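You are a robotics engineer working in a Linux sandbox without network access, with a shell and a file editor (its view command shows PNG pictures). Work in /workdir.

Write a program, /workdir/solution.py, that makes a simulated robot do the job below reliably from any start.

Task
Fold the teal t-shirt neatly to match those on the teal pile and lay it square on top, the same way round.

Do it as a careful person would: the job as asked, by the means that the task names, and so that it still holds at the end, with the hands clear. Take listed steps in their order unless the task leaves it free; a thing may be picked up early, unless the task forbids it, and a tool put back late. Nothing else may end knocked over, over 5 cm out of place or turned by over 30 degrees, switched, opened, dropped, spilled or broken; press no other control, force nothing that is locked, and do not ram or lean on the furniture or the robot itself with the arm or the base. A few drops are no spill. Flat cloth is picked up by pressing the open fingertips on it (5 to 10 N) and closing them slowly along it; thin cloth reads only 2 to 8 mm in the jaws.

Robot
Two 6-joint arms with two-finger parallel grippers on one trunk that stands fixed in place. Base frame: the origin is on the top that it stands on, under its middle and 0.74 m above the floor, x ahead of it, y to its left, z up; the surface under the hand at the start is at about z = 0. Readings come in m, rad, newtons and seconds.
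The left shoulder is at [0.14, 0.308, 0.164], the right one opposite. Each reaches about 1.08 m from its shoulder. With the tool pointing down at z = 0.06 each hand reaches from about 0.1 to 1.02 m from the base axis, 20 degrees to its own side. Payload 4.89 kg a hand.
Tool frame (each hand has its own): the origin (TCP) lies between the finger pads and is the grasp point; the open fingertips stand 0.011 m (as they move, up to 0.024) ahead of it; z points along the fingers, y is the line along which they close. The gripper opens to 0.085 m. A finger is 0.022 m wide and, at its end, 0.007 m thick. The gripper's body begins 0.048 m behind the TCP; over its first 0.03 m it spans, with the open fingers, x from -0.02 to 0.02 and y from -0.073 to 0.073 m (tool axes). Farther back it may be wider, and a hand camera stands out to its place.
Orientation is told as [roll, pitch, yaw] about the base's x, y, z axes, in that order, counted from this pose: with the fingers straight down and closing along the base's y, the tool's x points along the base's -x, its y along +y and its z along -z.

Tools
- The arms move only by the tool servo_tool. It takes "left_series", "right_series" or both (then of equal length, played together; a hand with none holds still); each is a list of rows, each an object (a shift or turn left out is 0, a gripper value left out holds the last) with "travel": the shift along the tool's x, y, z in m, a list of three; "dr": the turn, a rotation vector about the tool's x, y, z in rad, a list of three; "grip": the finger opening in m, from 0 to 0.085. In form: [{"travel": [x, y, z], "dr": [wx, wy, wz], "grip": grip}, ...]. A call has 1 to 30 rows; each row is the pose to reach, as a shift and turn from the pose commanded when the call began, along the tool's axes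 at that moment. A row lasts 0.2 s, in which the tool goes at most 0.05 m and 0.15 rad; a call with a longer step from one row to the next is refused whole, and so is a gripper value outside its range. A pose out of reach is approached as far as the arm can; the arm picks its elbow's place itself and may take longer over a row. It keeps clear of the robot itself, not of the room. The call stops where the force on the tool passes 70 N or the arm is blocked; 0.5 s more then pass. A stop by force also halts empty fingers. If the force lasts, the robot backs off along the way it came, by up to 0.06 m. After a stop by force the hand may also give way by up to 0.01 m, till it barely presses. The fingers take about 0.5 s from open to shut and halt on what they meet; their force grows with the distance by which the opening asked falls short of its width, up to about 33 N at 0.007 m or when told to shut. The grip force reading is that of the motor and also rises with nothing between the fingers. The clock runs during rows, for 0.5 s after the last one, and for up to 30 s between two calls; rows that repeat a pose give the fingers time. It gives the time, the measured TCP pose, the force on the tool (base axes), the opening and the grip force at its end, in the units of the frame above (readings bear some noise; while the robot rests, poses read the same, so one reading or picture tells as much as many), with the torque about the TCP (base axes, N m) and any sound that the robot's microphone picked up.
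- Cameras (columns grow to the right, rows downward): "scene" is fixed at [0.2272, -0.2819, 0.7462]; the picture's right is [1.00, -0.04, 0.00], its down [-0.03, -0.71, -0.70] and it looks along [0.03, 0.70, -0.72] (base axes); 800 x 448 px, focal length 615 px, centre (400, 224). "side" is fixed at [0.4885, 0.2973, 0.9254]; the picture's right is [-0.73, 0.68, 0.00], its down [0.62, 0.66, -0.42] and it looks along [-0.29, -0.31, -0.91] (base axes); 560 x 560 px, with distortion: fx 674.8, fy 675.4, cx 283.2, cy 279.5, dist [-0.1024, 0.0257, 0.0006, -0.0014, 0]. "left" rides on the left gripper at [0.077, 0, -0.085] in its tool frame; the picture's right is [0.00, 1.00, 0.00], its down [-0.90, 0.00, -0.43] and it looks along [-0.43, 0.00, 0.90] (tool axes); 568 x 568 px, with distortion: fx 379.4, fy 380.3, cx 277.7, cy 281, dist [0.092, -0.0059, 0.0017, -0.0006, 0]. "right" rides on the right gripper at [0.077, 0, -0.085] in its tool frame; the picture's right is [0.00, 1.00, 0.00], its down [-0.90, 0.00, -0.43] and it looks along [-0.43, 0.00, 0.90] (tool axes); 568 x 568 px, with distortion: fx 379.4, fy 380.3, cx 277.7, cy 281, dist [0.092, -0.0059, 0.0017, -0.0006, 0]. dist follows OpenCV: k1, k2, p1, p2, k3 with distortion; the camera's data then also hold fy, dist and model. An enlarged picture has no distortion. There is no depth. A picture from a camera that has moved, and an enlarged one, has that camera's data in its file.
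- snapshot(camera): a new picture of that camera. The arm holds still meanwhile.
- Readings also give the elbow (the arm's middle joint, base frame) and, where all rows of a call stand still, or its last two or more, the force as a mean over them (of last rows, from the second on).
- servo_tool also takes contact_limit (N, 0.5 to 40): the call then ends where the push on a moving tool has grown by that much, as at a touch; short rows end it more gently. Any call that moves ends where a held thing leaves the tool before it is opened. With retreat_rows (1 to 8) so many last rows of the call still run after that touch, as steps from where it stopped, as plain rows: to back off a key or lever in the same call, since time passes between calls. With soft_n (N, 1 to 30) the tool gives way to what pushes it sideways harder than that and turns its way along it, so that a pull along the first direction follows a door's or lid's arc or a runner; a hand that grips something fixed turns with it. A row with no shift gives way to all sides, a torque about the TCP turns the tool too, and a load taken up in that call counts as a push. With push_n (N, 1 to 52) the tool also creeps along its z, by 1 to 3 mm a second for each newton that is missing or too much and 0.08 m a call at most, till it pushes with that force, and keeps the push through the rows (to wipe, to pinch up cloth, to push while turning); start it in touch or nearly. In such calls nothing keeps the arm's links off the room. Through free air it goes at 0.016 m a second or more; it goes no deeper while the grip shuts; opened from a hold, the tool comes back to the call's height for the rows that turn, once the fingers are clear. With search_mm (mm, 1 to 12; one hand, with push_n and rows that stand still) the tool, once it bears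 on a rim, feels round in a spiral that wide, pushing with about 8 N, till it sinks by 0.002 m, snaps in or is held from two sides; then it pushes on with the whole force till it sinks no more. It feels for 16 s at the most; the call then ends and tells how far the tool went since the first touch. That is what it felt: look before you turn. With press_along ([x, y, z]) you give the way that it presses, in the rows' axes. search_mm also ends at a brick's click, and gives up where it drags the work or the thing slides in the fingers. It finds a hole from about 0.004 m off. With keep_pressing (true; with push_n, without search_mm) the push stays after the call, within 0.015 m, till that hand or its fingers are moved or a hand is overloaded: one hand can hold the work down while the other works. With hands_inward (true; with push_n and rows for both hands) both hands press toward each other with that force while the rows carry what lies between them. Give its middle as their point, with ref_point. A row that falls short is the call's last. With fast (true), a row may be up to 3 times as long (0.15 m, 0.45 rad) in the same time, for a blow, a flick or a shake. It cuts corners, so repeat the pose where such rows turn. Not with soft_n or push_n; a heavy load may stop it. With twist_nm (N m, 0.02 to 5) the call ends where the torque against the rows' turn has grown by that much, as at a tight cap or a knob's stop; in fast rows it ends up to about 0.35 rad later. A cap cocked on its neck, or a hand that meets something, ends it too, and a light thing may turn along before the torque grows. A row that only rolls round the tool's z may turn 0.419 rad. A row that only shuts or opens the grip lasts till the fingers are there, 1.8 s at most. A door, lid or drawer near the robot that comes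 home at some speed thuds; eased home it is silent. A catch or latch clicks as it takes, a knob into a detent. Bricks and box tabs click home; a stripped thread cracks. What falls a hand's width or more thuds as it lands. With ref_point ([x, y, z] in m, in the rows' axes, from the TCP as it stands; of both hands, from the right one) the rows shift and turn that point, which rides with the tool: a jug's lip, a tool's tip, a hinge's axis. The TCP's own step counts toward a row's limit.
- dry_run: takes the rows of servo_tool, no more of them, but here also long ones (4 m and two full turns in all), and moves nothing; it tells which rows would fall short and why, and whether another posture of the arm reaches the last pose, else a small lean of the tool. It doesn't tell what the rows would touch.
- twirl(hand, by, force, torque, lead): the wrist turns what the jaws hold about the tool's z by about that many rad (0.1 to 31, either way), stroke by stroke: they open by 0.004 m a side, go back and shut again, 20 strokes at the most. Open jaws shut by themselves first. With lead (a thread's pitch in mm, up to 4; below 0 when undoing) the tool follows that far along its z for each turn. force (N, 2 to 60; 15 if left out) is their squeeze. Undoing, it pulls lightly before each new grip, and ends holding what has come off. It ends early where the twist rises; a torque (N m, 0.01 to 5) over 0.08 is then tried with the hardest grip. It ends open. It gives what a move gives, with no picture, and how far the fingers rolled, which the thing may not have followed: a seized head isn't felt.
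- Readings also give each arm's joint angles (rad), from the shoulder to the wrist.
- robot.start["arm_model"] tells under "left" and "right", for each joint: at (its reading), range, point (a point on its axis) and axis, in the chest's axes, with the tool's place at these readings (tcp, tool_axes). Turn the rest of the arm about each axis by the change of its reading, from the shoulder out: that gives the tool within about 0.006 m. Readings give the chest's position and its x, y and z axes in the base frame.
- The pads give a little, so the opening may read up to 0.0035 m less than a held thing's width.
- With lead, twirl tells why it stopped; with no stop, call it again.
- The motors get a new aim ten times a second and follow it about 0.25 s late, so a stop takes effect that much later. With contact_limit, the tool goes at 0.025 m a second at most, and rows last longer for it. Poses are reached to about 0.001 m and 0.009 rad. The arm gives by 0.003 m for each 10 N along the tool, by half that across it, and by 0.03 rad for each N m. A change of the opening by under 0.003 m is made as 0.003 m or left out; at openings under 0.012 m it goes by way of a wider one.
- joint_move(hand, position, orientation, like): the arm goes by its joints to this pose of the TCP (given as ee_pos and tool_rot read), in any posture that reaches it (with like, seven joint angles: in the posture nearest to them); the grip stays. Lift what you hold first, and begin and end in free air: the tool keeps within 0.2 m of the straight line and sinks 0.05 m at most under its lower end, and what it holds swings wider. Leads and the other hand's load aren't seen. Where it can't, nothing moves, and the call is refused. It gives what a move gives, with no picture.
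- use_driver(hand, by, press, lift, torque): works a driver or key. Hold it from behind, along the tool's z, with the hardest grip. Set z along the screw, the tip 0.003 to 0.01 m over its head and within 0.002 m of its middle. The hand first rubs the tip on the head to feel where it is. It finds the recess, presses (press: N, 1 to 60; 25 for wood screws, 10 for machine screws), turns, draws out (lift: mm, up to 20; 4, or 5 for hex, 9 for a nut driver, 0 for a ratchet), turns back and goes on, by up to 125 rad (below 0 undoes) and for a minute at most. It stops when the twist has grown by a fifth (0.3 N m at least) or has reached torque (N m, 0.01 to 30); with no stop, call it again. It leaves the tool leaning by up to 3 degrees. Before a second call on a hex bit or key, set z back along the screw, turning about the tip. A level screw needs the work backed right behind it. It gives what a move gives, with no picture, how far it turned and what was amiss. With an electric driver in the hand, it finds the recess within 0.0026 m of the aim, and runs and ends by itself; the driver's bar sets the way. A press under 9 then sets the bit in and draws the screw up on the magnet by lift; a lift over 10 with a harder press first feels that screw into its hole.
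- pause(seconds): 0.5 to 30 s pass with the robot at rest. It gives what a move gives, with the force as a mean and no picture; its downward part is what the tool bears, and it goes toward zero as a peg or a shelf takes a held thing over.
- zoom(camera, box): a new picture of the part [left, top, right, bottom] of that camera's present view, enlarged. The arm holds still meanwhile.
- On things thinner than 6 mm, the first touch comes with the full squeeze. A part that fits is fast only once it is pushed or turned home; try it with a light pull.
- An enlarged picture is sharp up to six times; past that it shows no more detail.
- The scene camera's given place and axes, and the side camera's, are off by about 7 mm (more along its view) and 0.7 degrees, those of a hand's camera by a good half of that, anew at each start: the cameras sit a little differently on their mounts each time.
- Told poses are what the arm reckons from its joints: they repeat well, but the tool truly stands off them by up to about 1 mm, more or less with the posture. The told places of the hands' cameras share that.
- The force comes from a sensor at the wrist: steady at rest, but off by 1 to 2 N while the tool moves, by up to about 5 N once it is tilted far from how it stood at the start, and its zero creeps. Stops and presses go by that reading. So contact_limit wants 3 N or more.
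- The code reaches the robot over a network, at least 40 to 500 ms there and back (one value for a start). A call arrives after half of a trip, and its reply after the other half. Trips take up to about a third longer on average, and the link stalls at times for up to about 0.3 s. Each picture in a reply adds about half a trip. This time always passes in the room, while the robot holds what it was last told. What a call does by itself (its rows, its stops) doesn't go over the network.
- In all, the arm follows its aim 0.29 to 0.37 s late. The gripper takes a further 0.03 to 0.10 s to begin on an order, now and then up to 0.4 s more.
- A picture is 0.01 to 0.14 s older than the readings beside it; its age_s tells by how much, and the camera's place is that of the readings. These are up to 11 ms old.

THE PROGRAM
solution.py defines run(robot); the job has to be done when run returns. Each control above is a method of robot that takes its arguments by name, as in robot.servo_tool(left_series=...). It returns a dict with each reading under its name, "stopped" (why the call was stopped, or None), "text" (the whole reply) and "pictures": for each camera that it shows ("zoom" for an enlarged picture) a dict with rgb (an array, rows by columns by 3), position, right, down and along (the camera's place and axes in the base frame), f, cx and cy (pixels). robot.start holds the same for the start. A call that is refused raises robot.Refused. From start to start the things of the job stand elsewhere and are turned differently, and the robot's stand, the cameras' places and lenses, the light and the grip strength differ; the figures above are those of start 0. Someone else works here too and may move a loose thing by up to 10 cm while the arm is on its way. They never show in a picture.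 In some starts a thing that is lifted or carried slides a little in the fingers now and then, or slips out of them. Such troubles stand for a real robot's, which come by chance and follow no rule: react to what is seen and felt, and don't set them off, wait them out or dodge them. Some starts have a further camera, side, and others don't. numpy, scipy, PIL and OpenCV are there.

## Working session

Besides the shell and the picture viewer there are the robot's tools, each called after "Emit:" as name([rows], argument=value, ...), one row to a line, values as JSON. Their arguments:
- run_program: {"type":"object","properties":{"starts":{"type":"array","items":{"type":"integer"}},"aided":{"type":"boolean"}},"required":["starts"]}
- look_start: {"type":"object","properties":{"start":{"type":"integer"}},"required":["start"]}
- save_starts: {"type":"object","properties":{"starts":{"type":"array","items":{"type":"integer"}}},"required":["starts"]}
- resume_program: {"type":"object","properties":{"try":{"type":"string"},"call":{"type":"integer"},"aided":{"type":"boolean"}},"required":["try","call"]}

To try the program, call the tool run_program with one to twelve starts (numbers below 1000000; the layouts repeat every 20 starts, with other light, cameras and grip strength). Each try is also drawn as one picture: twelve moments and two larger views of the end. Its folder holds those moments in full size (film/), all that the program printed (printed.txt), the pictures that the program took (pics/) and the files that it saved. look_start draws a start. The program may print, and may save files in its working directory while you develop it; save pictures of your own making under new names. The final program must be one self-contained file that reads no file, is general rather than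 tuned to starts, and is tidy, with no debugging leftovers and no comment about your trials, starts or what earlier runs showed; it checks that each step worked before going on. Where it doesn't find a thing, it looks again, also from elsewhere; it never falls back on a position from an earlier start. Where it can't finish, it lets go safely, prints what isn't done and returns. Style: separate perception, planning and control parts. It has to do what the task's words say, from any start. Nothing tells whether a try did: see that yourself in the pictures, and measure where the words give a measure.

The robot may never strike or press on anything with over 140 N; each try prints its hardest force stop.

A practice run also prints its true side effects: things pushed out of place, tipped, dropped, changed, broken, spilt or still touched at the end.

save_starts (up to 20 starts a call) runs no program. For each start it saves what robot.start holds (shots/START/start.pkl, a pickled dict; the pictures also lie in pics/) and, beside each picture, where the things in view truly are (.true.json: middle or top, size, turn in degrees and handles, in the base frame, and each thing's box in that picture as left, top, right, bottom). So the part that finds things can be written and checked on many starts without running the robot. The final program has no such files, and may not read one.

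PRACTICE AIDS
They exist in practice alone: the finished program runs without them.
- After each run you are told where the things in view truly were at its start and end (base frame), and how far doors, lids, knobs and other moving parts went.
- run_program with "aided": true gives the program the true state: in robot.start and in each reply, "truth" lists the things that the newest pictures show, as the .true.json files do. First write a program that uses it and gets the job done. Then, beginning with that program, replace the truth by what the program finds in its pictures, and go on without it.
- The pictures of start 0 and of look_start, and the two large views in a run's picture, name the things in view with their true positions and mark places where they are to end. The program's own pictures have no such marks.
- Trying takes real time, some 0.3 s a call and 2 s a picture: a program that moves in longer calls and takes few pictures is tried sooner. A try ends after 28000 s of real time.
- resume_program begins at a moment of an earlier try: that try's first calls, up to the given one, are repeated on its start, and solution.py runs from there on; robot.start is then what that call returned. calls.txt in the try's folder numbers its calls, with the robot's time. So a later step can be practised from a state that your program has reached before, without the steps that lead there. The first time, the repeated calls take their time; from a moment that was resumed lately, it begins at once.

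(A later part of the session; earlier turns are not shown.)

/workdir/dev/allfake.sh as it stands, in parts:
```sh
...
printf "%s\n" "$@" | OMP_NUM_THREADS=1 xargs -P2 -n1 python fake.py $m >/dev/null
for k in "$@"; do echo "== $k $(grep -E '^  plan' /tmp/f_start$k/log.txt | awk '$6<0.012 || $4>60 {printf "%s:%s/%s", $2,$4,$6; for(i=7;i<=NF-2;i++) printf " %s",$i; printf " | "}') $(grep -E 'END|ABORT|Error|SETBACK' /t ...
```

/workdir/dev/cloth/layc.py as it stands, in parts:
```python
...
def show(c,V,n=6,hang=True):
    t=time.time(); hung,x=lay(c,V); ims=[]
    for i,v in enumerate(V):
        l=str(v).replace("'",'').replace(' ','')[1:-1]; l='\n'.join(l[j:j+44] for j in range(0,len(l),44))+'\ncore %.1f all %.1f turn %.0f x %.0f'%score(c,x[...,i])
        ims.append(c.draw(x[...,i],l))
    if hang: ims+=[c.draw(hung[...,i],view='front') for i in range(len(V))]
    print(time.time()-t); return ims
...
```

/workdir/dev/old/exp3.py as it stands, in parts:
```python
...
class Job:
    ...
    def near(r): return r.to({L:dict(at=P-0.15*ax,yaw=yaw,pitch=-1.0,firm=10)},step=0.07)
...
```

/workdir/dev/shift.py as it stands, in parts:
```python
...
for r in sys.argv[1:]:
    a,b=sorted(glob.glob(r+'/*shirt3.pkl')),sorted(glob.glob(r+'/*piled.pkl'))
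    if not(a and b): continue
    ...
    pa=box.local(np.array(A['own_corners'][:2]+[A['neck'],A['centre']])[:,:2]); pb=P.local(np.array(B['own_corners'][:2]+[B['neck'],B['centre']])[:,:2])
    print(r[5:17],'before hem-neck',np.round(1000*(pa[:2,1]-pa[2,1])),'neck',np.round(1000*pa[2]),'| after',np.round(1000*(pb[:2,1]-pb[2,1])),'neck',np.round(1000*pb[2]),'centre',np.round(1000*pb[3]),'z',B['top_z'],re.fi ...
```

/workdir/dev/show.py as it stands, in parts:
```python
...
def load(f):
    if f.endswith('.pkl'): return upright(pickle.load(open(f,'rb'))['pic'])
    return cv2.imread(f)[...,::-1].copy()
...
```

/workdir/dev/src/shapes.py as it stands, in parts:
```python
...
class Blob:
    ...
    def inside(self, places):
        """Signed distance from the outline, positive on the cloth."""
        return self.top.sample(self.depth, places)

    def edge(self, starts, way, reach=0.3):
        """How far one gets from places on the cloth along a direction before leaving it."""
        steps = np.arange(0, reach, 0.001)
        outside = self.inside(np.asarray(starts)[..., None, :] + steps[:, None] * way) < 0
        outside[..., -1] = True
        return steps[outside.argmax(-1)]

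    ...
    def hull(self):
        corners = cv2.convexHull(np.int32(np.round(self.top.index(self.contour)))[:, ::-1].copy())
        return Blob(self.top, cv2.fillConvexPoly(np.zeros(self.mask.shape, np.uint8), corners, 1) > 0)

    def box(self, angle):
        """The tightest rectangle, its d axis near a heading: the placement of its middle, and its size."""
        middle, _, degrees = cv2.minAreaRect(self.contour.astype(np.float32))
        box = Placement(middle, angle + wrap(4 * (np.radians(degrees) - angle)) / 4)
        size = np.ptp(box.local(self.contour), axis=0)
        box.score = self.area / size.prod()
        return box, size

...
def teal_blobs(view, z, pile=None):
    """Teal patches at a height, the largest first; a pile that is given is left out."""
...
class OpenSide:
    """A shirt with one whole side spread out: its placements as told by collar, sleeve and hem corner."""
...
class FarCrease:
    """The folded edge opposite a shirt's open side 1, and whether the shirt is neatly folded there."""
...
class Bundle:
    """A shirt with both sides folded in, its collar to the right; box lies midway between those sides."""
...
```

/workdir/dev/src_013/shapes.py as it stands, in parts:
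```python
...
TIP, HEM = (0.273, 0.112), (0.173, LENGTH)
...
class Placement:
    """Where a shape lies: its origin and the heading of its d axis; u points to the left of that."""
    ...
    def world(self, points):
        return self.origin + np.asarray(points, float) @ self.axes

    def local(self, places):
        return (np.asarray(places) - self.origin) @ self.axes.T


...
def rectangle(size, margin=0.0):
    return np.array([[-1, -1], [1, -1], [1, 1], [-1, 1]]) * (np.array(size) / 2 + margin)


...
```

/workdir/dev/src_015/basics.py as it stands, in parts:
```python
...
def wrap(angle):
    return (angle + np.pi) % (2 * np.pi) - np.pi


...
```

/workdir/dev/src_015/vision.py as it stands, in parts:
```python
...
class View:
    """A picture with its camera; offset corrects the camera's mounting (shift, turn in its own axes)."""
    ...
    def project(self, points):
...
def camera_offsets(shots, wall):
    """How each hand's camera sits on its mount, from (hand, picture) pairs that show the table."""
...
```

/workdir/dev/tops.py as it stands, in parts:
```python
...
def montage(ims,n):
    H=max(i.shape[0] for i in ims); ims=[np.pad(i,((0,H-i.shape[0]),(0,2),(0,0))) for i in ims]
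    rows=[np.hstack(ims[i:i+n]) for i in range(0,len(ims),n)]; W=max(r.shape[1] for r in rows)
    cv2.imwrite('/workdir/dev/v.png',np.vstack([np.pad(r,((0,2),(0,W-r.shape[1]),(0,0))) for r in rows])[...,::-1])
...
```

Emit:
run_program(starts=[401,402,407,409,413,414,418,419,411,431,404,415])

```text
start 401: the program ran to its end; ended at 144 s after 71 calls; force stops 0; side effects: none; picture: runs/015_start401/film.png
truly, at the start (base frame, m): teal t-shirt middle [0.298, 0.238, 0.026], its own corners (two of the hem, then the upper outer ends) [[0.24, 0.224, 0.006], [0.273, 0.266, 0.002], [0.302, 0.204, 0.001], [0.317, 0.383, 0.007]], the middle of its top edge [0.343, 0.27, 0.002], 21% lying open
truly, at the end (base frame, m): teal t-shirt middle [0.28, -0.278, 0.055], its own corners (two of the hem, then the upper outer ends) [[0.358, -0.206, 0.051], [0.385, -0.272, 0.048], [0.271, -0.231, 0.058], [0.327, -0.307, 0.047]], the middle of its top edge [0.39, -0.242, 0.052], 26% lying open; folded teal t-shirt middle [0.285, -0.275, 0.031], turned -70.0 degrees; folded teal t-shirt middle [0.298, -0.274, 0.01], turned -72.0 degrees
The shirt lies folded on the pile.

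start 402: the program ran to its end; ended at 140 s after 73 calls; force stops 0; side effects: none; picture: runs/015_start402/film.png
truly, at the start (base frame, m): teal t-shirt middle [0.361, 0.224, 0.026], its own corners (two of the hem, then the upper outer ends) [[0.306, 0.203, 0.006], [0.334, 0.249, 0.002], [0.37, 0.19, 0.001], [0.365, 0.37, 0.007]], the middle of its top edge [0.403, 0.261, 0.002], 20% lying open; folded teal t-shirt middle [0.359, -0.25, 0.031], turned -118.0 degrees; folded teal t-shirt middle [0.364, -0.257, 0.01], turned -121.0 degrees
truly, at the end (base frame, m): teal t-shirt middle [0.349, -0.246, 0.055], its own corners (two of the hem, then the upper outer ends) [[0.475, -0.24, 0.06], [0.414, -0.348, 0.052], [0.374, -0.214, 0.056], [0.349, -0.291, 0.046]], the middle of its top edge [0.445, -0.302, 0.053], 27% lying open; folded teal t-shirt middle [0.359, -0.25, 0.031], turned -118.0 degrees; folded teal t-shirt middle [0.364, -0.257, 0.01], turned -121.0 degrees
The shirt lies folded on the pile.

start 407: the program ran to its end; ended at 150 s after 71 calls; force stops 0; side effects: none; picture: runs/015_start407/film.png
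truly, at the start (base frame, m): teal t-shirt middle [0.272, 0.033, 0.026], its own corners (two of the hem, then the upper outer ends) [[0.213, 0.025, 0.006], [0.25, 0.063, 0.002], [0.273, -0.002, 0.001], [0.307, 0.175, 0.007]], the middle of its top edge [0.32, 0.06, 0.002], 21% lying open; folded teal t-shirt middle [0.317, -0.326, 0.031], turned -72.0 degrees
truly, at the end (base frame, m): teal t-shirt middle [0.313, -0.337, 0.054], its own corners (two of the hem, then the upper outer ends) [[0.389, -0.24, 0.051], [0.436, -0.352, 0.049], [0.316, -0.317, 0.053], [0.343, -0.355, 0.053]], the middle of its top edge [0.412, -0.282, 0.05], 28% lying open; folded teal t-shirt middle [0.317, -0.326, 0.031], turned -72.0 degrees; folded teal t-shirt middle [0.33, -0.323, 0.01], turned -75.0 degrees
The shirt lies folded on the pile.

start 409: the program ran to its end; ended at 169 s after 71 calls; force stops 0; side effects: none; picture: runs/015_start409/film.png
truly, at the start (base frame, m): teal t-shirt middle [0.271, 0.184, 0.026], its own corners (two of the hem, then the upper outer ends) [[0.213, 0.169, 0.006], [0.245, 0.212, 0.002], [0.276, 0.15, 0.001], [0.289, 0.329, 0.007]], the middle of its top edge [0.315, 0.217, 0.002], 20% lying open
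truly, at the end (base frame, m): teal t-shirt middle [0.315, -0.353, 0.054], its own corners (two of the hem, then the upper outer ends) [[0.429, -0.342, 0.059], [0.397, -0.45, 0.052], [0.327, -0.35, 0.052], [0.321, -0.389, 0.049]], the middle of its top edge [0.417, -0.397, 0.049], 28% lying open; folded teal t-shirt middle [0.318, -0.351, 0.031], turned -117.0 degrees; folded teal t-shirt middle [0.323, -0.358, 0.01], turned -120.0 degrees
The shirt lies folded on the pile.

start 413: the program ran to its end; ended at 136 s after 75 calls; force stops 0; side effects: none; picture: runs/015_start413/film.png
truly, at the start (base frame, m): teal t-shirt middle [0.238, 0.17, 0.026], its own corners (two of the hem, then the upper outer ends) [[0.186, 0.141, 0.006], [0.208, 0.19, 0.002], [0.252, 0.137, 0.001], [0.223, 0.315, 0.007]], the middle of its top edge [0.275, 0.212, 0.002], 20% lying open; folded teal t-shirt middle [0.281, -0.236, 0.031], turned -66.0 degrees; folded teal t-shirt middle [0.294, -0.238, 0.01], turned -69.0 degrees
truly, at the end (base frame, m): teal t-shirt middle [0.268, -0.241, 0.057], its own corners (two of the hem, then the upper outer ends) [[0.331, -0.12, 0.054], [0.366, -0.243, 0.047], [0.268, -0.192, 0.065], [0.311, -0.267, 0.048]], the middle of its top edge [0.379, -0.195, 0.043], 27% lying open; folded teal t-shirt middle [0.281, -0.236, 0.031], turned -66.0 degrees; folded teal t-shirt middle [0.294, -0.238, 0.01], turned -69.0 degrees
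The shirt lies folded on the pile.

start 414: the program ran to its end; ended at 159 s after 75 calls; force stops 0; side effects: none; picture: runs/015_start414/film.png
truly, at the start (base frame, m): teal t-shirt middle [0.278, 0.147, 0.026], its own corners (two of the hem, then the upper outer ends) [[0.223, 0.123, 0.006], [0.249, 0.171, 0.002], [0.288, 0.114, 0.001], [0.274, 0.293, 0.007]], the middle of its top edge [0.317, 0.186, 0.002], 20% lying open
truly, at the end (base frame, m): teal t-shirt middle [0.305, -0.291, 0.055], its own corners (two of the hem, then the upper outer ends) [[0.415, -0.255, 0.051], [0.398, -0.376, 0.056], [0.328, -0.26, 0.058], [0.328, -0.327, 0.05]], the middle of its top edge [0.415, -0.323, 0.06], 27% lying open; folded teal t-shirt middle [0.304, -0.284, 0.031], turned -109.0 degrees; folded teal t-shirt middle [0.311, -0.294, 0.01], turned -111.0 degrees
The shirt lies folded on the pile.

start 418: the program ran to its end; ended at 129 s after 71 calls; force stops 0; side effects: none; picture: runs/015_start418/film.png
truly, at the start (base frame, m): teal t-shirt middle [0.268, 0.044, 0.026], its own corners (two of the hem, then the upper outer ends) [[0.212, 0.023, 0.006], [0.241, 0.069, 0.002], [0.277, 0.01, 0.001], [0.273, 0.19, 0.007]], the middle of its top edge [0.31, 0.08, 0.002], 20% lying open; folded teal t-shirt middle [0.422, -0.403, 0.031], turned -62.0 degrees; folded teal t-shirt middle [0.435, -0.405, 0.01], turned -65.0 degrees
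truly, at the end (base frame, m): teal t-shirt middle [0.422, -0.405, 0.053], its own corners (two of the hem, then the upper outer ends) [[0.486, -0.299, 0.052], [0.554, -0.402, 0.055], [0.409, -0.37, 0.051], [0.471, -0.419, 0.046]], the middle of its top edge [0.524, -0.361, 0.054], 29% lying open; folded teal t-shirt middle [0.422, -0.403, 0.031], turned -62.0 degrees; folded teal t-shirt middle [0.435, -0.405, 0.01], turned -65.0 degrees
The shirt lies folded on the pile.

start 419: the program ran to its end; ended at 140 s after 75 calls; force stops 0; side effects: none; picture: runs/015_start419/film.png
truly, at the start (base frame, m): teal t-shirt middle [0.365, 0.271, 0.026], its own corners (two of the hem, then the upper outer ends) [[0.306, 0.27, 0.006], [0.348, 0.304, 0.002], [0.362, 0.236, 0.001], [0.418, 0.407, 0.007]], the middle of its top edge [0.417, 0.291, 0.002], 20% lying open; folded teal t-shirt middle [0.267, -0.168, 0.031], turned -83.0 degrees; folded teal t-shirt middle [0.281, -0.17, 0.01], turned -86.0 degrees
truly, at the end (base frame, m): teal t-shirt middle [0.259, -0.17, 0.054], its own corners (two of the hem, then the upper outer ends) [[0.362, -0.105, 0.053], [0.379, -0.196, 0.049], [0.259, -0.131, 0.065], [0.3, -0.208, 0.049]], the middle of its top edge [0.367, -0.151, 0.048], 27% lying open; folded teal t-shirt middle [0.267, -0.168, 0.031], turned -83.0 degrees; folded teal t-shirt middle [0.281, -0.17, 0.01], turned -86.0 degrees
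The shirt lies folded on the pile.

start 411: the program ran to its end; ended at 147 s after 75 calls; force stops 0; side effects: none; picture: runs/015_start411/film.png
truly, at the start (base frame, m): teal t-shirt middle [0.302, 0.189, 0.026], its own corners (two of the hem, then the upper outer ends) [[0.26, 0.145, 0.006], [0.266, 0.199, 0.002], [0.324, 0.162, 0.001], [0.241, 0.322, 0.007]], the middle of its top edge [0.323, 0.24, 0.002], 21% lying open
truly, at the end (base frame, m): teal t-shirt middle [0.281, -0.234, 0.056], its own corners (two of the hem, then the upper outer ends) [[0.408, -0.187, 0.064], [0.363, -0.296, 0.049], [0.295, -0.195, 0.064], [0.271, -0.28, 0.046]], the middle of its top edge [0.393, -0.238, 0.058], 27% lying open; folded teal t-shirt middle [0.292, -0.238, 0.031], turned -99.0 degrees; folded teal t-shirt middle [0.3, -0.254, 0.01], turned -102.0 degrees
The shirt lies folded on the pile.

start 431: the program ran to its end; ended at 139 s after 73 calls; force stops 0; side effects: none; picture: runs/015_start431/film.png
truly, at the start (base frame, m): teal t-shirt middle [0.302, 0.189, 0.026], its own corners (two of the hem, then the upper outer ends) [[0.26, 0.145, 0.006], [0.266, 0.199, 0.002], [0.324, 0.162, 0.001], [0.241, 0.322, 0.007]], the middle of its top edge [0.323, 0.24, 0.002], 21% lying open
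truly, at the end (base frame, m): teal t-shirt middle [0.284, -0.235, 0.056], its own corners (two of the hem, then the upper outer ends) [[0.402, -0.186, 0.061], [0.362, -0.292, 0.055], [0.292, -0.197, 0.064], [0.309, -0.281, 0.048]], the middle of its top edge [0.398, -0.253, 0.051], 27% lying open; folded teal t-shirt middle [0.292, -0.238, 0.031], turned -99.0 degrees; folded teal t-shirt middle [0.3, -0.254, 0.01], turned -102.0 degrees
The shirt lies folded on the pile.

start 404: the program ran to its end; ended at 135 s after 73 calls; force stops 0; side effects: none; picture: runs/015_start404/film.png
truly, at the start (base frame, m): teal t-shirt middle [0.344, 0.246, 0.026], its own corners (two of the hem, then the upper outer ends) [[0.284, 0.247, 0.006], [0.328, 0.279, 0.002], [0.34, 0.211, 0.001], [0.402, 0.38, 0.007]], the middle of its top edge [0.396, 0.265, 0.002], 20% lying open; folded teal t-shirt middle [0.31, -0.231, 0.031], turned -91.0 degrees; folded teal t-shirt middle [0.32, -0.241, 0.01], turned -94.0 degrees
truly, at the end (base frame, m): teal t-shirt middle [0.304, -0.238, 0.053], its own corners (two of the hem, then the upper outer ends) [[0.409, -0.159, 0.055], [0.416, -0.288, 0.048], [0.317, -0.196, 0.057], [0.342, -0.269, 0.046]], the middle of its top edge [0.425, -0.234, 0.05], 27% lying open; folded teal t-shirt middle [0.31, -0.231, 0.031], turned -91.0 degrees; folded teal t-shirt middle [0.32, -0.241, 0.01], turned -94.0 degrees
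The shirt lies folded on the pile.

start 415: the program ran to its end; ended at 147 s after 81 calls; force stops 0; side effects: none; picture: runs/015_start415/film.png
truly, at the start (base frame, m): teal t-shirt middle [0.361, 0.245, 0.026], its own corners (two of the hem, then the upper outer ends) [[0.312, 0.211, 0.006], [0.328, 0.263, 0.002], [0.378, 0.214, 0.001], [0.33, 0.388, 0.007]], the middle of its top edge [0.393, 0.291, 0.002], 20% lying open
truly, at the end (base frame, m): teal t-shirt middle [0.184, -0.207, 0.057], its own corners (two of the hem, then the upper outer ends) [[0.251, -0.097, 0.052], [0.289, -0.199, 0.05], [0.158, -0.185, 0.061], [0.224, -0.228, 0.05]], the middle of its top edge [0.286, -0.162, 0.049], 26% lying open; folded teal t-shirt middle [0.185, -0.202, 0.031], turned -68.0 degrees; folded teal t-shirt middle [0.198, -0.202, 0.01], turned -71.0 degrees
The shirt lies folded on the pile.
```

```bash
cd /workdir; ls runs/015_start401/pics | tr '\n' ' '; cat runs/015_start401/pics/002_left.json; cat dev/tops.py | head -30; python - <<'E'
import json,glob
for f in glob.glob('shots/0/pics/*.true.json')[:1]:
    print(open(f).read()[:1500])
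E
```

```text
000_left.json 000_left.png 000_right.json 000_right.png 000_scene.json 000_scene.png 000_side.json 000_side.png 002_left.json 002_left.png 003_right.json 003_right.png 005_left.json 005_left.png 006_right.json 006_right.png 009_left.json 009_left.png 010_right.json 010_right.png 012_right.json 012_right.png 013_left.json 013_left.png 016_left.json 016_left.png 019_right.json 019_right.png 024_left.json 024_left.png 034_right.json 034_right.png 036_right.json 036_right.png 048_right.json 048_right.png 049_left.json 049_left.png 051_left.json 051_left.png 052_right.json 052_right.png 059_right.json 059_right.png 060_left.json 060_left.png 063_left.json 063_left.png 064_right.json 064_right.png 071_right.json 071_right.png 072_left.json 072_left.png 078_left.json 078_left.png 079_right.json 079_right.png 089_right.json 089_right.png {"position": [0.4783, 0.2006, 0.2998], "right": [-0.7833, 0.6217, -0.0002], "down": [0.5857, 0.7381, 0.3349], "along": [0.2084, 0.2622, -0.9422], "f": 379.4, "cx": 277.7, "cy": 281.0, "fy": 380.3, "dist": [0.092, -0.0059, 0.0017, -0.0006, 0], "model": "radial", "age_s": 0.023}"""top-down montage: tops.py N scale files...  (x up, y left)"""
import sys,pickle,cv2,numpy as np
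sys.path.insert(0,'/workdir/dev/src')
from vision import *
def topimg(f,cell=0.0015,low=(0.08,-0.3),high=(0.76,0.65),z=0.006):
    d=pickle.load(open(f,'rb')); t=TopMap(View(d['pic'],d.get('offset',np.zeros(6))),z,low,high,cell); im=t.rgb.copy()
    for x in np.arange(-0.1,0.9,0.1):
        for y in np.arange(-0.8,0.9,0.1):
            i=t.index((x,y)); cv2.drawMarker(im,(int(i[1]),int(i[0])),(255,255,0) if abs(y)>0.01 else (255,0,255),cv2.MARKER_CROSS,5)
    for s in d['truth'] or []:
        if s['name']=='teal t-shirt':
            for c in s['own_corners']+[s['neck']]:
                i=t.index(c[:2]); cv2.circle(im,(int(i[1]),int(i[0])),3,(255,0,0),1)
    im=np.ascontiguousarray(im[::-1,::-1]); cv2.putText(im,f.replace('runs/','').replace('start','s').replace('.pkl',''),(3,14),0,0.45,(255,0,0),1)
    return im
def montage(ims,n):
    H=max(i.shape[0] for i in ims); ims=[np.pad(i,((0,H-i.shape[0]),(0,2),(0,0))) for i in ims]
    rows=[np.hstack(ims[i:i+n]) for i in range(0,len(ims),n)]; W=max(r.shape[1] for r in rows)
    cv2.imwrite('/workdir/dev/v.png',np.vstack([np.pad(r,((0,2),(0,W-r.shape[1]),(0,0))) for r in rows])[...,::-1])
if __name__=='__main__':
    montage([topimg(f,float(sys.argv[2])/1000) for f in sys.argv[3:]],int(sys.argv[1]))
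{"time_s": 0.0, "things": [{"name": "teal t-shirt", "centre": [0.268, 0.213, 0.026], "corners": [[0.208, 0.35, 0.008], [0.161, 0.142, 0.005], [0.317, 0.089, 0.03], [0.366, 0.283, 0.003]], "top_z": 0.08, "own_corners": [[0.223, 0.173, 0.006], [0.233, 0.226, 0.002], [0.288, 0.184, 0.001], [0.22, 0.351, 0.007]], "lies_open": 0.2, "neck": [0.294, 0.262, 0.002], "box": [270, 331, 464, 506]}, {"name": "folded teal t-shirt", "centre": [0.231, -0.193, 0.031], "size": [0.215, 0.244, 0.021], "yaw": -65.0, "tilt": 0, "foot_top_z": [0.021, 0.041], "box": [117, 134, 270, 292]}, {"name": "folded teal t-shirt", "centre": [0.244, -0.195, 0.01], "size": [0.215, 0.244, 0.021], "yaw": -68.0, "tilt": 0, "foot_top_z": [-0.002, 0.022], "box": [118, 183, 267, 300]}]}
```

```bash
cd /workdir; cat > dev/evalrun.py <<'E'
"""evalrun.py N rundirs: end state in the true pile's frame; works from the saved pictures alone"""
import sys,pickle,cv2,numpy as np,re,os,glob,json
sys.path[:0]=['/workdir/dev','/workdir/dev/src']
from shapes import *
from tops import montage
PILES={0:(0.231,-0.193,-65),1:(0.285,-0.275,-70),2:(0.359,-0.25,-118),3:(0.276,-0.252,-80),4:(0.31,-0.231,-91),5:(0.302,-0.407,-94),6:(0.297,-0.156,-64),7:(0.317,-0.326,-72),8:(0.222,-0.179,-100),9:(0.318,-0.351,-117),10:(0.216,-0.146,-84),11:(0.292,-0.238,-99),12:(0.341,-0.41,-104),13:(0.281,-0.236,-66),14:(0.304,-0.284,-109),15:(0.185,-0.202,-68),16:(0.285,-0.274,-64),17:(0.22,-0.141,-107),18:(0.422,-0.403,-62),19:(0.267,-0.168,-83)}
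WALL=lambda k:0.634 if k%20 in(3,5,10,12,16) else 0.684 if k%20 in(0,1,8,11,13) else 0.734
def pic(f): return {**json.load(open(f[:-3]+'json')),'rgb':cv2.imread(f)[...,::-1].copy()}
def offsets(r):
    c=r+'/offsets.pk'
    if not os.path.exists(c):
        fs=[f for f in sorted(glob.glob(r+'/pics/*.png')) if re.search('left|right',f)][:8]
        pickle.dump(camera_offsets([(re.search('left|right',f)[0],pic(f)) for f in fs],WALL(int(r.split('start')[1]))),open(c,'wb'))
    return pickle.load(open(c,'rb'))
def img(r,z=0.058,c=0.0009):
    k=int(r.split('start')[1]); x,y,a=PILES[k%20]; P=Placement((x,y),np.radians(a-90)); pk=sorted(glob.glob(r+'/*piled.pkl')); T=None
    if pk:
        d=pickle.load(open(pk[-1],'rb')); v=View(d['pic'],d['offset']); T=[s for s in d['truth'] or [] if s['name']=='teal t-shirt']
    else: v=View(pic(sorted(glob.glob(r+'/pics/*right.png'))[-1]),offsets(r)[RIGHT])
    u,dd=np.meshgrid(np.arange(-.15,.15,c),np.arange(-.165,.165,c))
    px=v.project(np.dstack([P.world(np.stack([u,dd],-1)),np.full_like(u,z)])).astype(np.float32)
    im=cv2.remap(v.rgb,px[...,0],px[...,1],cv2.INTER_CUBIC); I=lambda p:(int((p[0]+.15)/c),int((p[1]+.165)/c))
    cv2.rectangle(im,I((-.1075,-.122)),I((.1075,.122)),(255,255,0),1)
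    cv2.putText(im,r.split('/')[-1].replace('start','s'),(3,14),0,0.45,(255,0,0),1)
    B=[b for b in teal_blobs(v,z) if b.inside([P.origin])>0]
    if B:
        q=P.local(B[0].contour); box,size=B[0].hull().box(P.angle)
        out=np.round(1000*(np.r_[-q.min(0),q.max(0)]-[.1075,.122]*2)).astype(int)
        print(r[5:],'size',np.round(1000*np.ptp(q,axis=0)).astype(int),'out L,collar,R,fold',out,'turn %.0f'%np.degrees(wrap(box.angle-P.angle)),'fill %.2f'%B[0].box(P.angle)[0].score,end=' ')
        if T:
            s=T[0]; q=P.local(np.array(s['corners'])[:,:2]); own=P.local(np.array(s['own_corners'][:2]+[s['neck']])[:,:2])
            print('| true',np.round(1000*(np.r_[-q.min(0),q.max(0)]-[.1075,.122]*2)).astype(int),'neck',np.round(1000*own[2]).astype(int),'hem',np.round(1000*(own[:2,1]-own[2,1])).astype(int),'z',s['top_z'],end='')
            for p in q: cv2.circle(im,I(p),3,(255,0,0),1)
        print()
    return im
if __name__=='__main__': montage([img(f) for f in sys.argv[2:]],int(sys.argv[1]))
E
python dev/evalrun.py 6 runs/014_*; python dev/evalrun.py 6 runs/015_*
```

```text
014_start300 size [225 233] out L,collar,R,fold [ 6 -4  5 -7] turn -2 fill 0.95 | true [  5 -10   1 -11] neck [  -7 -109] hem [9 5] z 0.084
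014_start303 size [207 230] out L,collar,R,fold [ -5   0  -3 -14] turn -1 fill 0.86 | true [-11  -2  -1 -26] neck [  -7 -101] hem [-7 35] z 0.086
014_start304 size [219 231] out L,collar,R,fold [ -1  -1   5 -12] turn 1 fill 0.95 | true [  4  -1   6 -13] neck [   2 -112] hem [12 -1] z 0.082
014_start305 size [231 228] out L,collar,R,fold [ 0 -8 17 -9] turn 4 fill 0.88 | true [ -9  -8  16 -21] neck [-24 -99] hem [-7  8] z 0.086
014_start306 size [225 236] out L,collar,R,fold [ 2 -3  8 -5] turn 1 fill 0.91 | true [  2  -9   8 -14] neck [  -5 -113] hem [2 8] z 0.087
014_start308 size [214 231] out L,collar,R,fold [ 0 -7 -2 -6] turn -1 fill 0.93 | true [  2 -11 -10  -9] neck [   0 -113] hem [ 3 16] z 0.091
014_start310 size [217 235] out L,collar,R,fold [ -4   1   5 -10] turn -0 fill 0.87 | true [ -5  -2   0 -18] neck [ -13 -110] hem [-8 45] z 0.083
014_start311 size [220 242] out L,collar,R,fold [-2 -2  8  0] turn 3 fill 0.92 | true [  0 -20   5  -1] neck [   5 -100] hem [8 6] z 0.082
014_start312 size [221 230] out L,collar,R,fold [  5   0   0 -14] turn -0 fill 0.86 | true [ -2   1   0 -20] neck [ -14 -105] hem [-10  -5] z 0.09
014_start315 size [225 228] out L,collar,R,fold [ -1  -6  10 -10] turn -2 fill 0.87 | true [ -1 -17  10 -20] neck [  19 -107] hem [ 3 15] z 0.091
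014_start316 size [218 242] out L,collar,R,fold [ -2  10   6 -12] turn 3 fill 0.85 | true [ -6  11  -9 -19] neck [  -6 -108] hem [-17 -12] z 0.076
014_start317 size [214 234] out L,collar,R,fold [-4 -2  3 -7] turn -1 fill 0.92 | true [ -1 -17   2 -13] neck [   3 -106] hem [ 3 18] z 0.084
015_start401 size [213 233] out L,collar,R,fold [-5 -2  2 -9] turn -2 fill 0.92 
015_start402 size [221 231] out L,collar,R,fold [  1 -10   5  -4] turn -2 fill 0.87 
015_start404 size [221 233] out L,collar,R,fold [-9 -5 15 -6] turn 1 fill 0.94 
015_start407 size [234 225] out L,collar,R,fold [ -2 -10  21  -9] turn 3 fill 0.87 
015_start409 size [228 235] out L,collar,R,fold [  0   3  12 -13] turn -0 fill 0.86 
015_start411 size [225 226] out L,collar,R,fold [ 5 -9  5 -9] turn -4 fill 0.85 
015_start413 size [222 237] out L,collar,R,fold [  1 -10   5   4] turn -3 fill 0.94 
015_start414 size [220 235] out L,collar,R,fold [ -6   4  11 -13] turn 2 fill 0.93 
015_start415 size [227 224] out L,collar,R,fold [ -3  -9  15 -11] turn 5 fill 0.91 
015_start418 size [227 232] out L,collar,R,fold [  4   0   8 -12] turn -1 fill 0.89 
015_start419 size [208 237] out L,collar,R,fold [-6 -5 -1 -2] turn -1 fill 0.89 
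015_start431 size [220 230] out L,collar,R,fold [ 2 -7  4 -7] turn -2 fill 0.87 
```

View /workdir/dev/v.png

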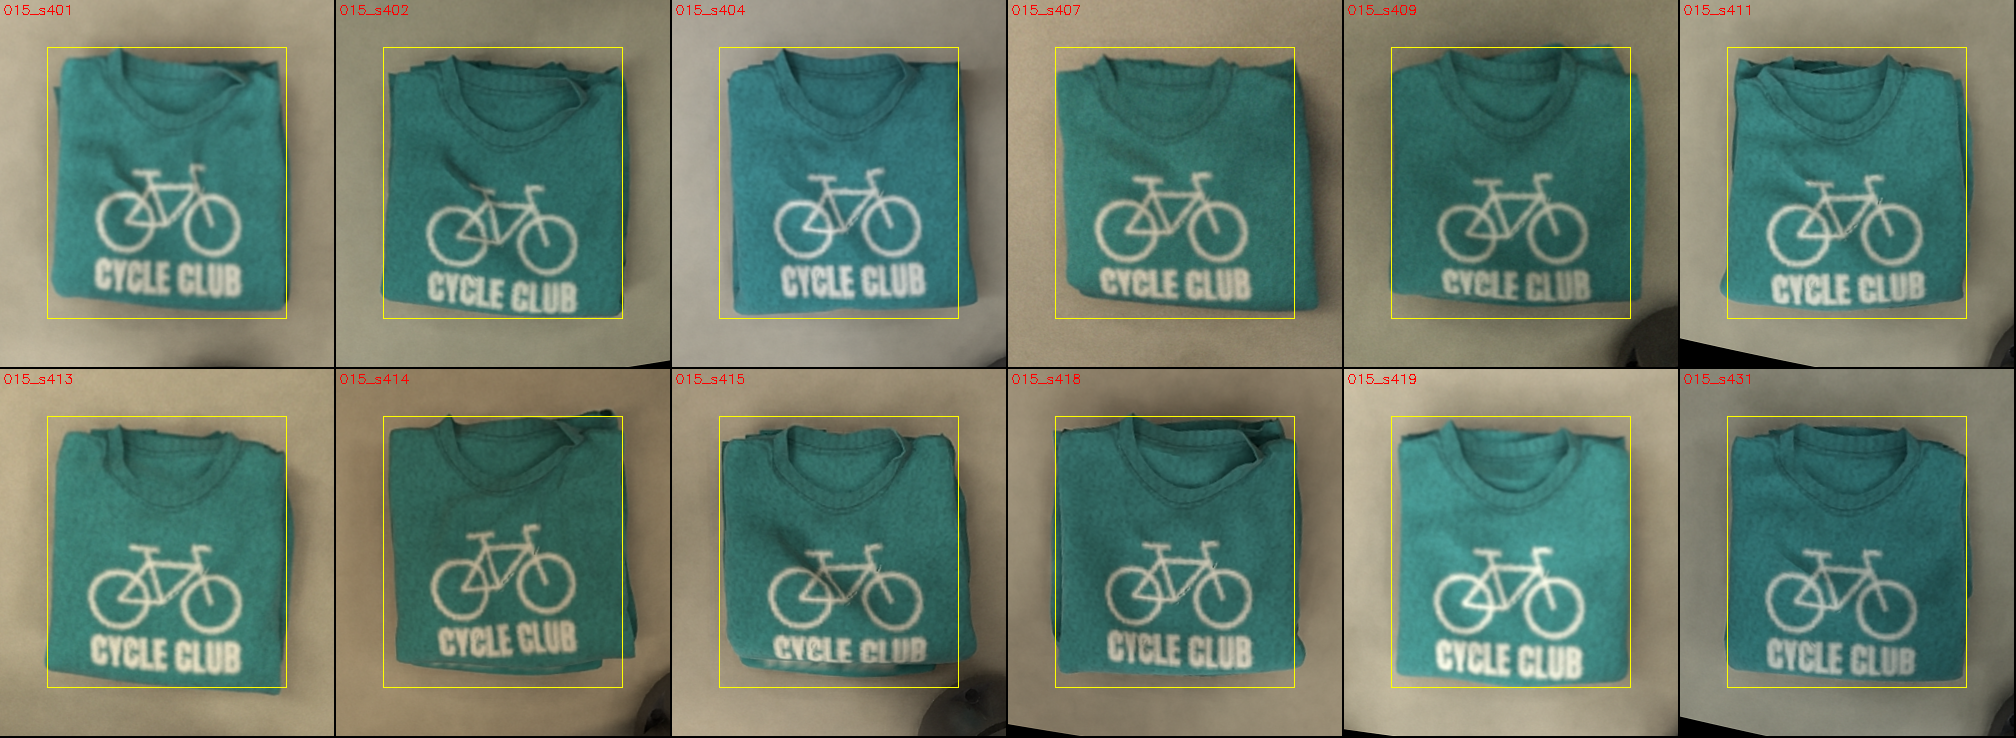

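```bash
cd /workdir
cat > dev/strips.py <<'E'
"""signed measures of half-folded shirt, strip and packet (aided runs)"""
import sys,pickle,glob,re; sys.path[:0]=['/workdir/dev','/workdir/dev/src']
from shapes import *
mm=lambda x:np.round(1000*np.array(x)).astype(int)
R=[]
for r in sys.argv[1:]:
    def L(tag,z):
        d=pickle.load(open(sorted(glob.glob(f'{r}/*{tag}.pkl'))[-1],'rb')); return teal_blobs(View(d['pic'],d['offset']),z,P)[0],[s for s in d['truth'] if s['name']=='teal t-shirt'][0]
    try:
        x=eval(re.findall(r'# pile (.*)',open(r+'/log.txt').read())[-1]); P=Placement(x[:2],x[2])
        b,t=L('shirt1',0.005); near=OpenSide(b,1); far=FarCrease(b,near).line
        half=[far.local(near.collar.origin)[0],far.local(t['neck'][:2])[0],far.local(near.hem.world(HEM))[0]-HEM[0]]
        out=list(half)
        for tag,z in(('shirt2',0.007),('shirt3',0.012)):
            b,t=L(tag,z); B=Bundle(b); ds=np.linspace(0.05-B.size[1]/2,B.size[1]/2-0.03,3)
            w=sum(b.edge(B.box.world(np.c_[0*ds,ds]),s*B.box.axes[0]) for s in(1,-1)); out+=[*w,B.box.local(t['neck'][:2])[0]]
        q=B.box.local(np.array(t['own_corners'][:2]+[t['neck']])[:,:2]); out+=[*(q[:2,1]-q[2,1]),B.size[1]]
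        o=mm(out); R.append(o); print(r[5:],'crease to collar,neck,hem-mid',o[:3],'strip w',o[3:6],'neck',o[6],'packet w',o[7:10],'neck',o[10],'hem-neck',o[11:13],'len',o[13])
    except IndexError: print(r,'incomplete')
print(np.round(np.mean(R,0)),np.round(np.std(R,0)))
E
python dev/strips.py runs/014_*
```

```text
014_start300 crease to collar,neck,hem-mid [103 105 106] strip w [210 211 204] neck 3 packet w [214 220 217] neck 0 hem-neck [21 23] len 254
014_start303 crease to collar,neck,hem-mid [103 107  90] strip w [207 209 197] neck 7 packet w [211 211 214] neck 4 hem-neck [17 48] len 249
014_start304 crease to collar,neck,hem-mid [ 99 101 111] strip w [220 208 204] neck -4 packet w [218 215 211] neck -4 hem-neck [36 26] len 254
014_start305 crease to collar,neck,hem-mid [102 106  98] strip w [224 212 218] neck 20 packet w [222 222 221] neck 20 hem-neck [10 31] len 248
014_start306 crease to collar,neck,hem-mid [105 107  95] strip w [205 217 199] neck 4 packet w [208 224 230] neck 2 hem-neck [19 32] len 253
014_start308 crease to collar,neck,hem-mid [106 110  99] strip w [209 211 201] neck 7 packet w [212 218 219] neck 1 hem-neck [23 27] len 256
014_start310 crease to collar,neck,hem-mid [112 116  77] strip w [202 208 204] neck 19 packet w [214 219 219] neck 11 hem-neck [14 56] len 249
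014_start311 crease to collar,neck,hem-mid [108 108 101] strip w [213 211 199] neck 7 packet w [218 220 218] neck -4 hem-neck [28 32] len 258
014_start312 crease to collar,neck,hem-mid [103 108 108] strip w [211 207 199] neck 6 packet w [213 213 215] neck 5 hem-neck [ 2 16] len 243
014_start315 crease to collar,neck,hem-mid [100 100  97] strip w [210 208 206] neck -4 packet w [222 219 221] neck -11 hem-neck [29 30] len 255
014_start316 crease to collar,neck,hem-mid [ 96  99 116] strip w [208 207 188] neck 0 packet w [207 209 209] neck 2 hem-neck [12  2] len 240
014_start317 crease to collar,neck,hem-mid [103 104 101] strip w [218 207 211] neck 4 packet w [215 210 211] neck 2 hem-neck [26 44] len 256
[103. 106. 100. 211. 210. 202.   6. 214. 217. 217.   2.  20.  31. 251.] [ 4.  4. 10.  6.  3.  7.  7.  5.  5.  5.  7.  9. 14.  5.]
```

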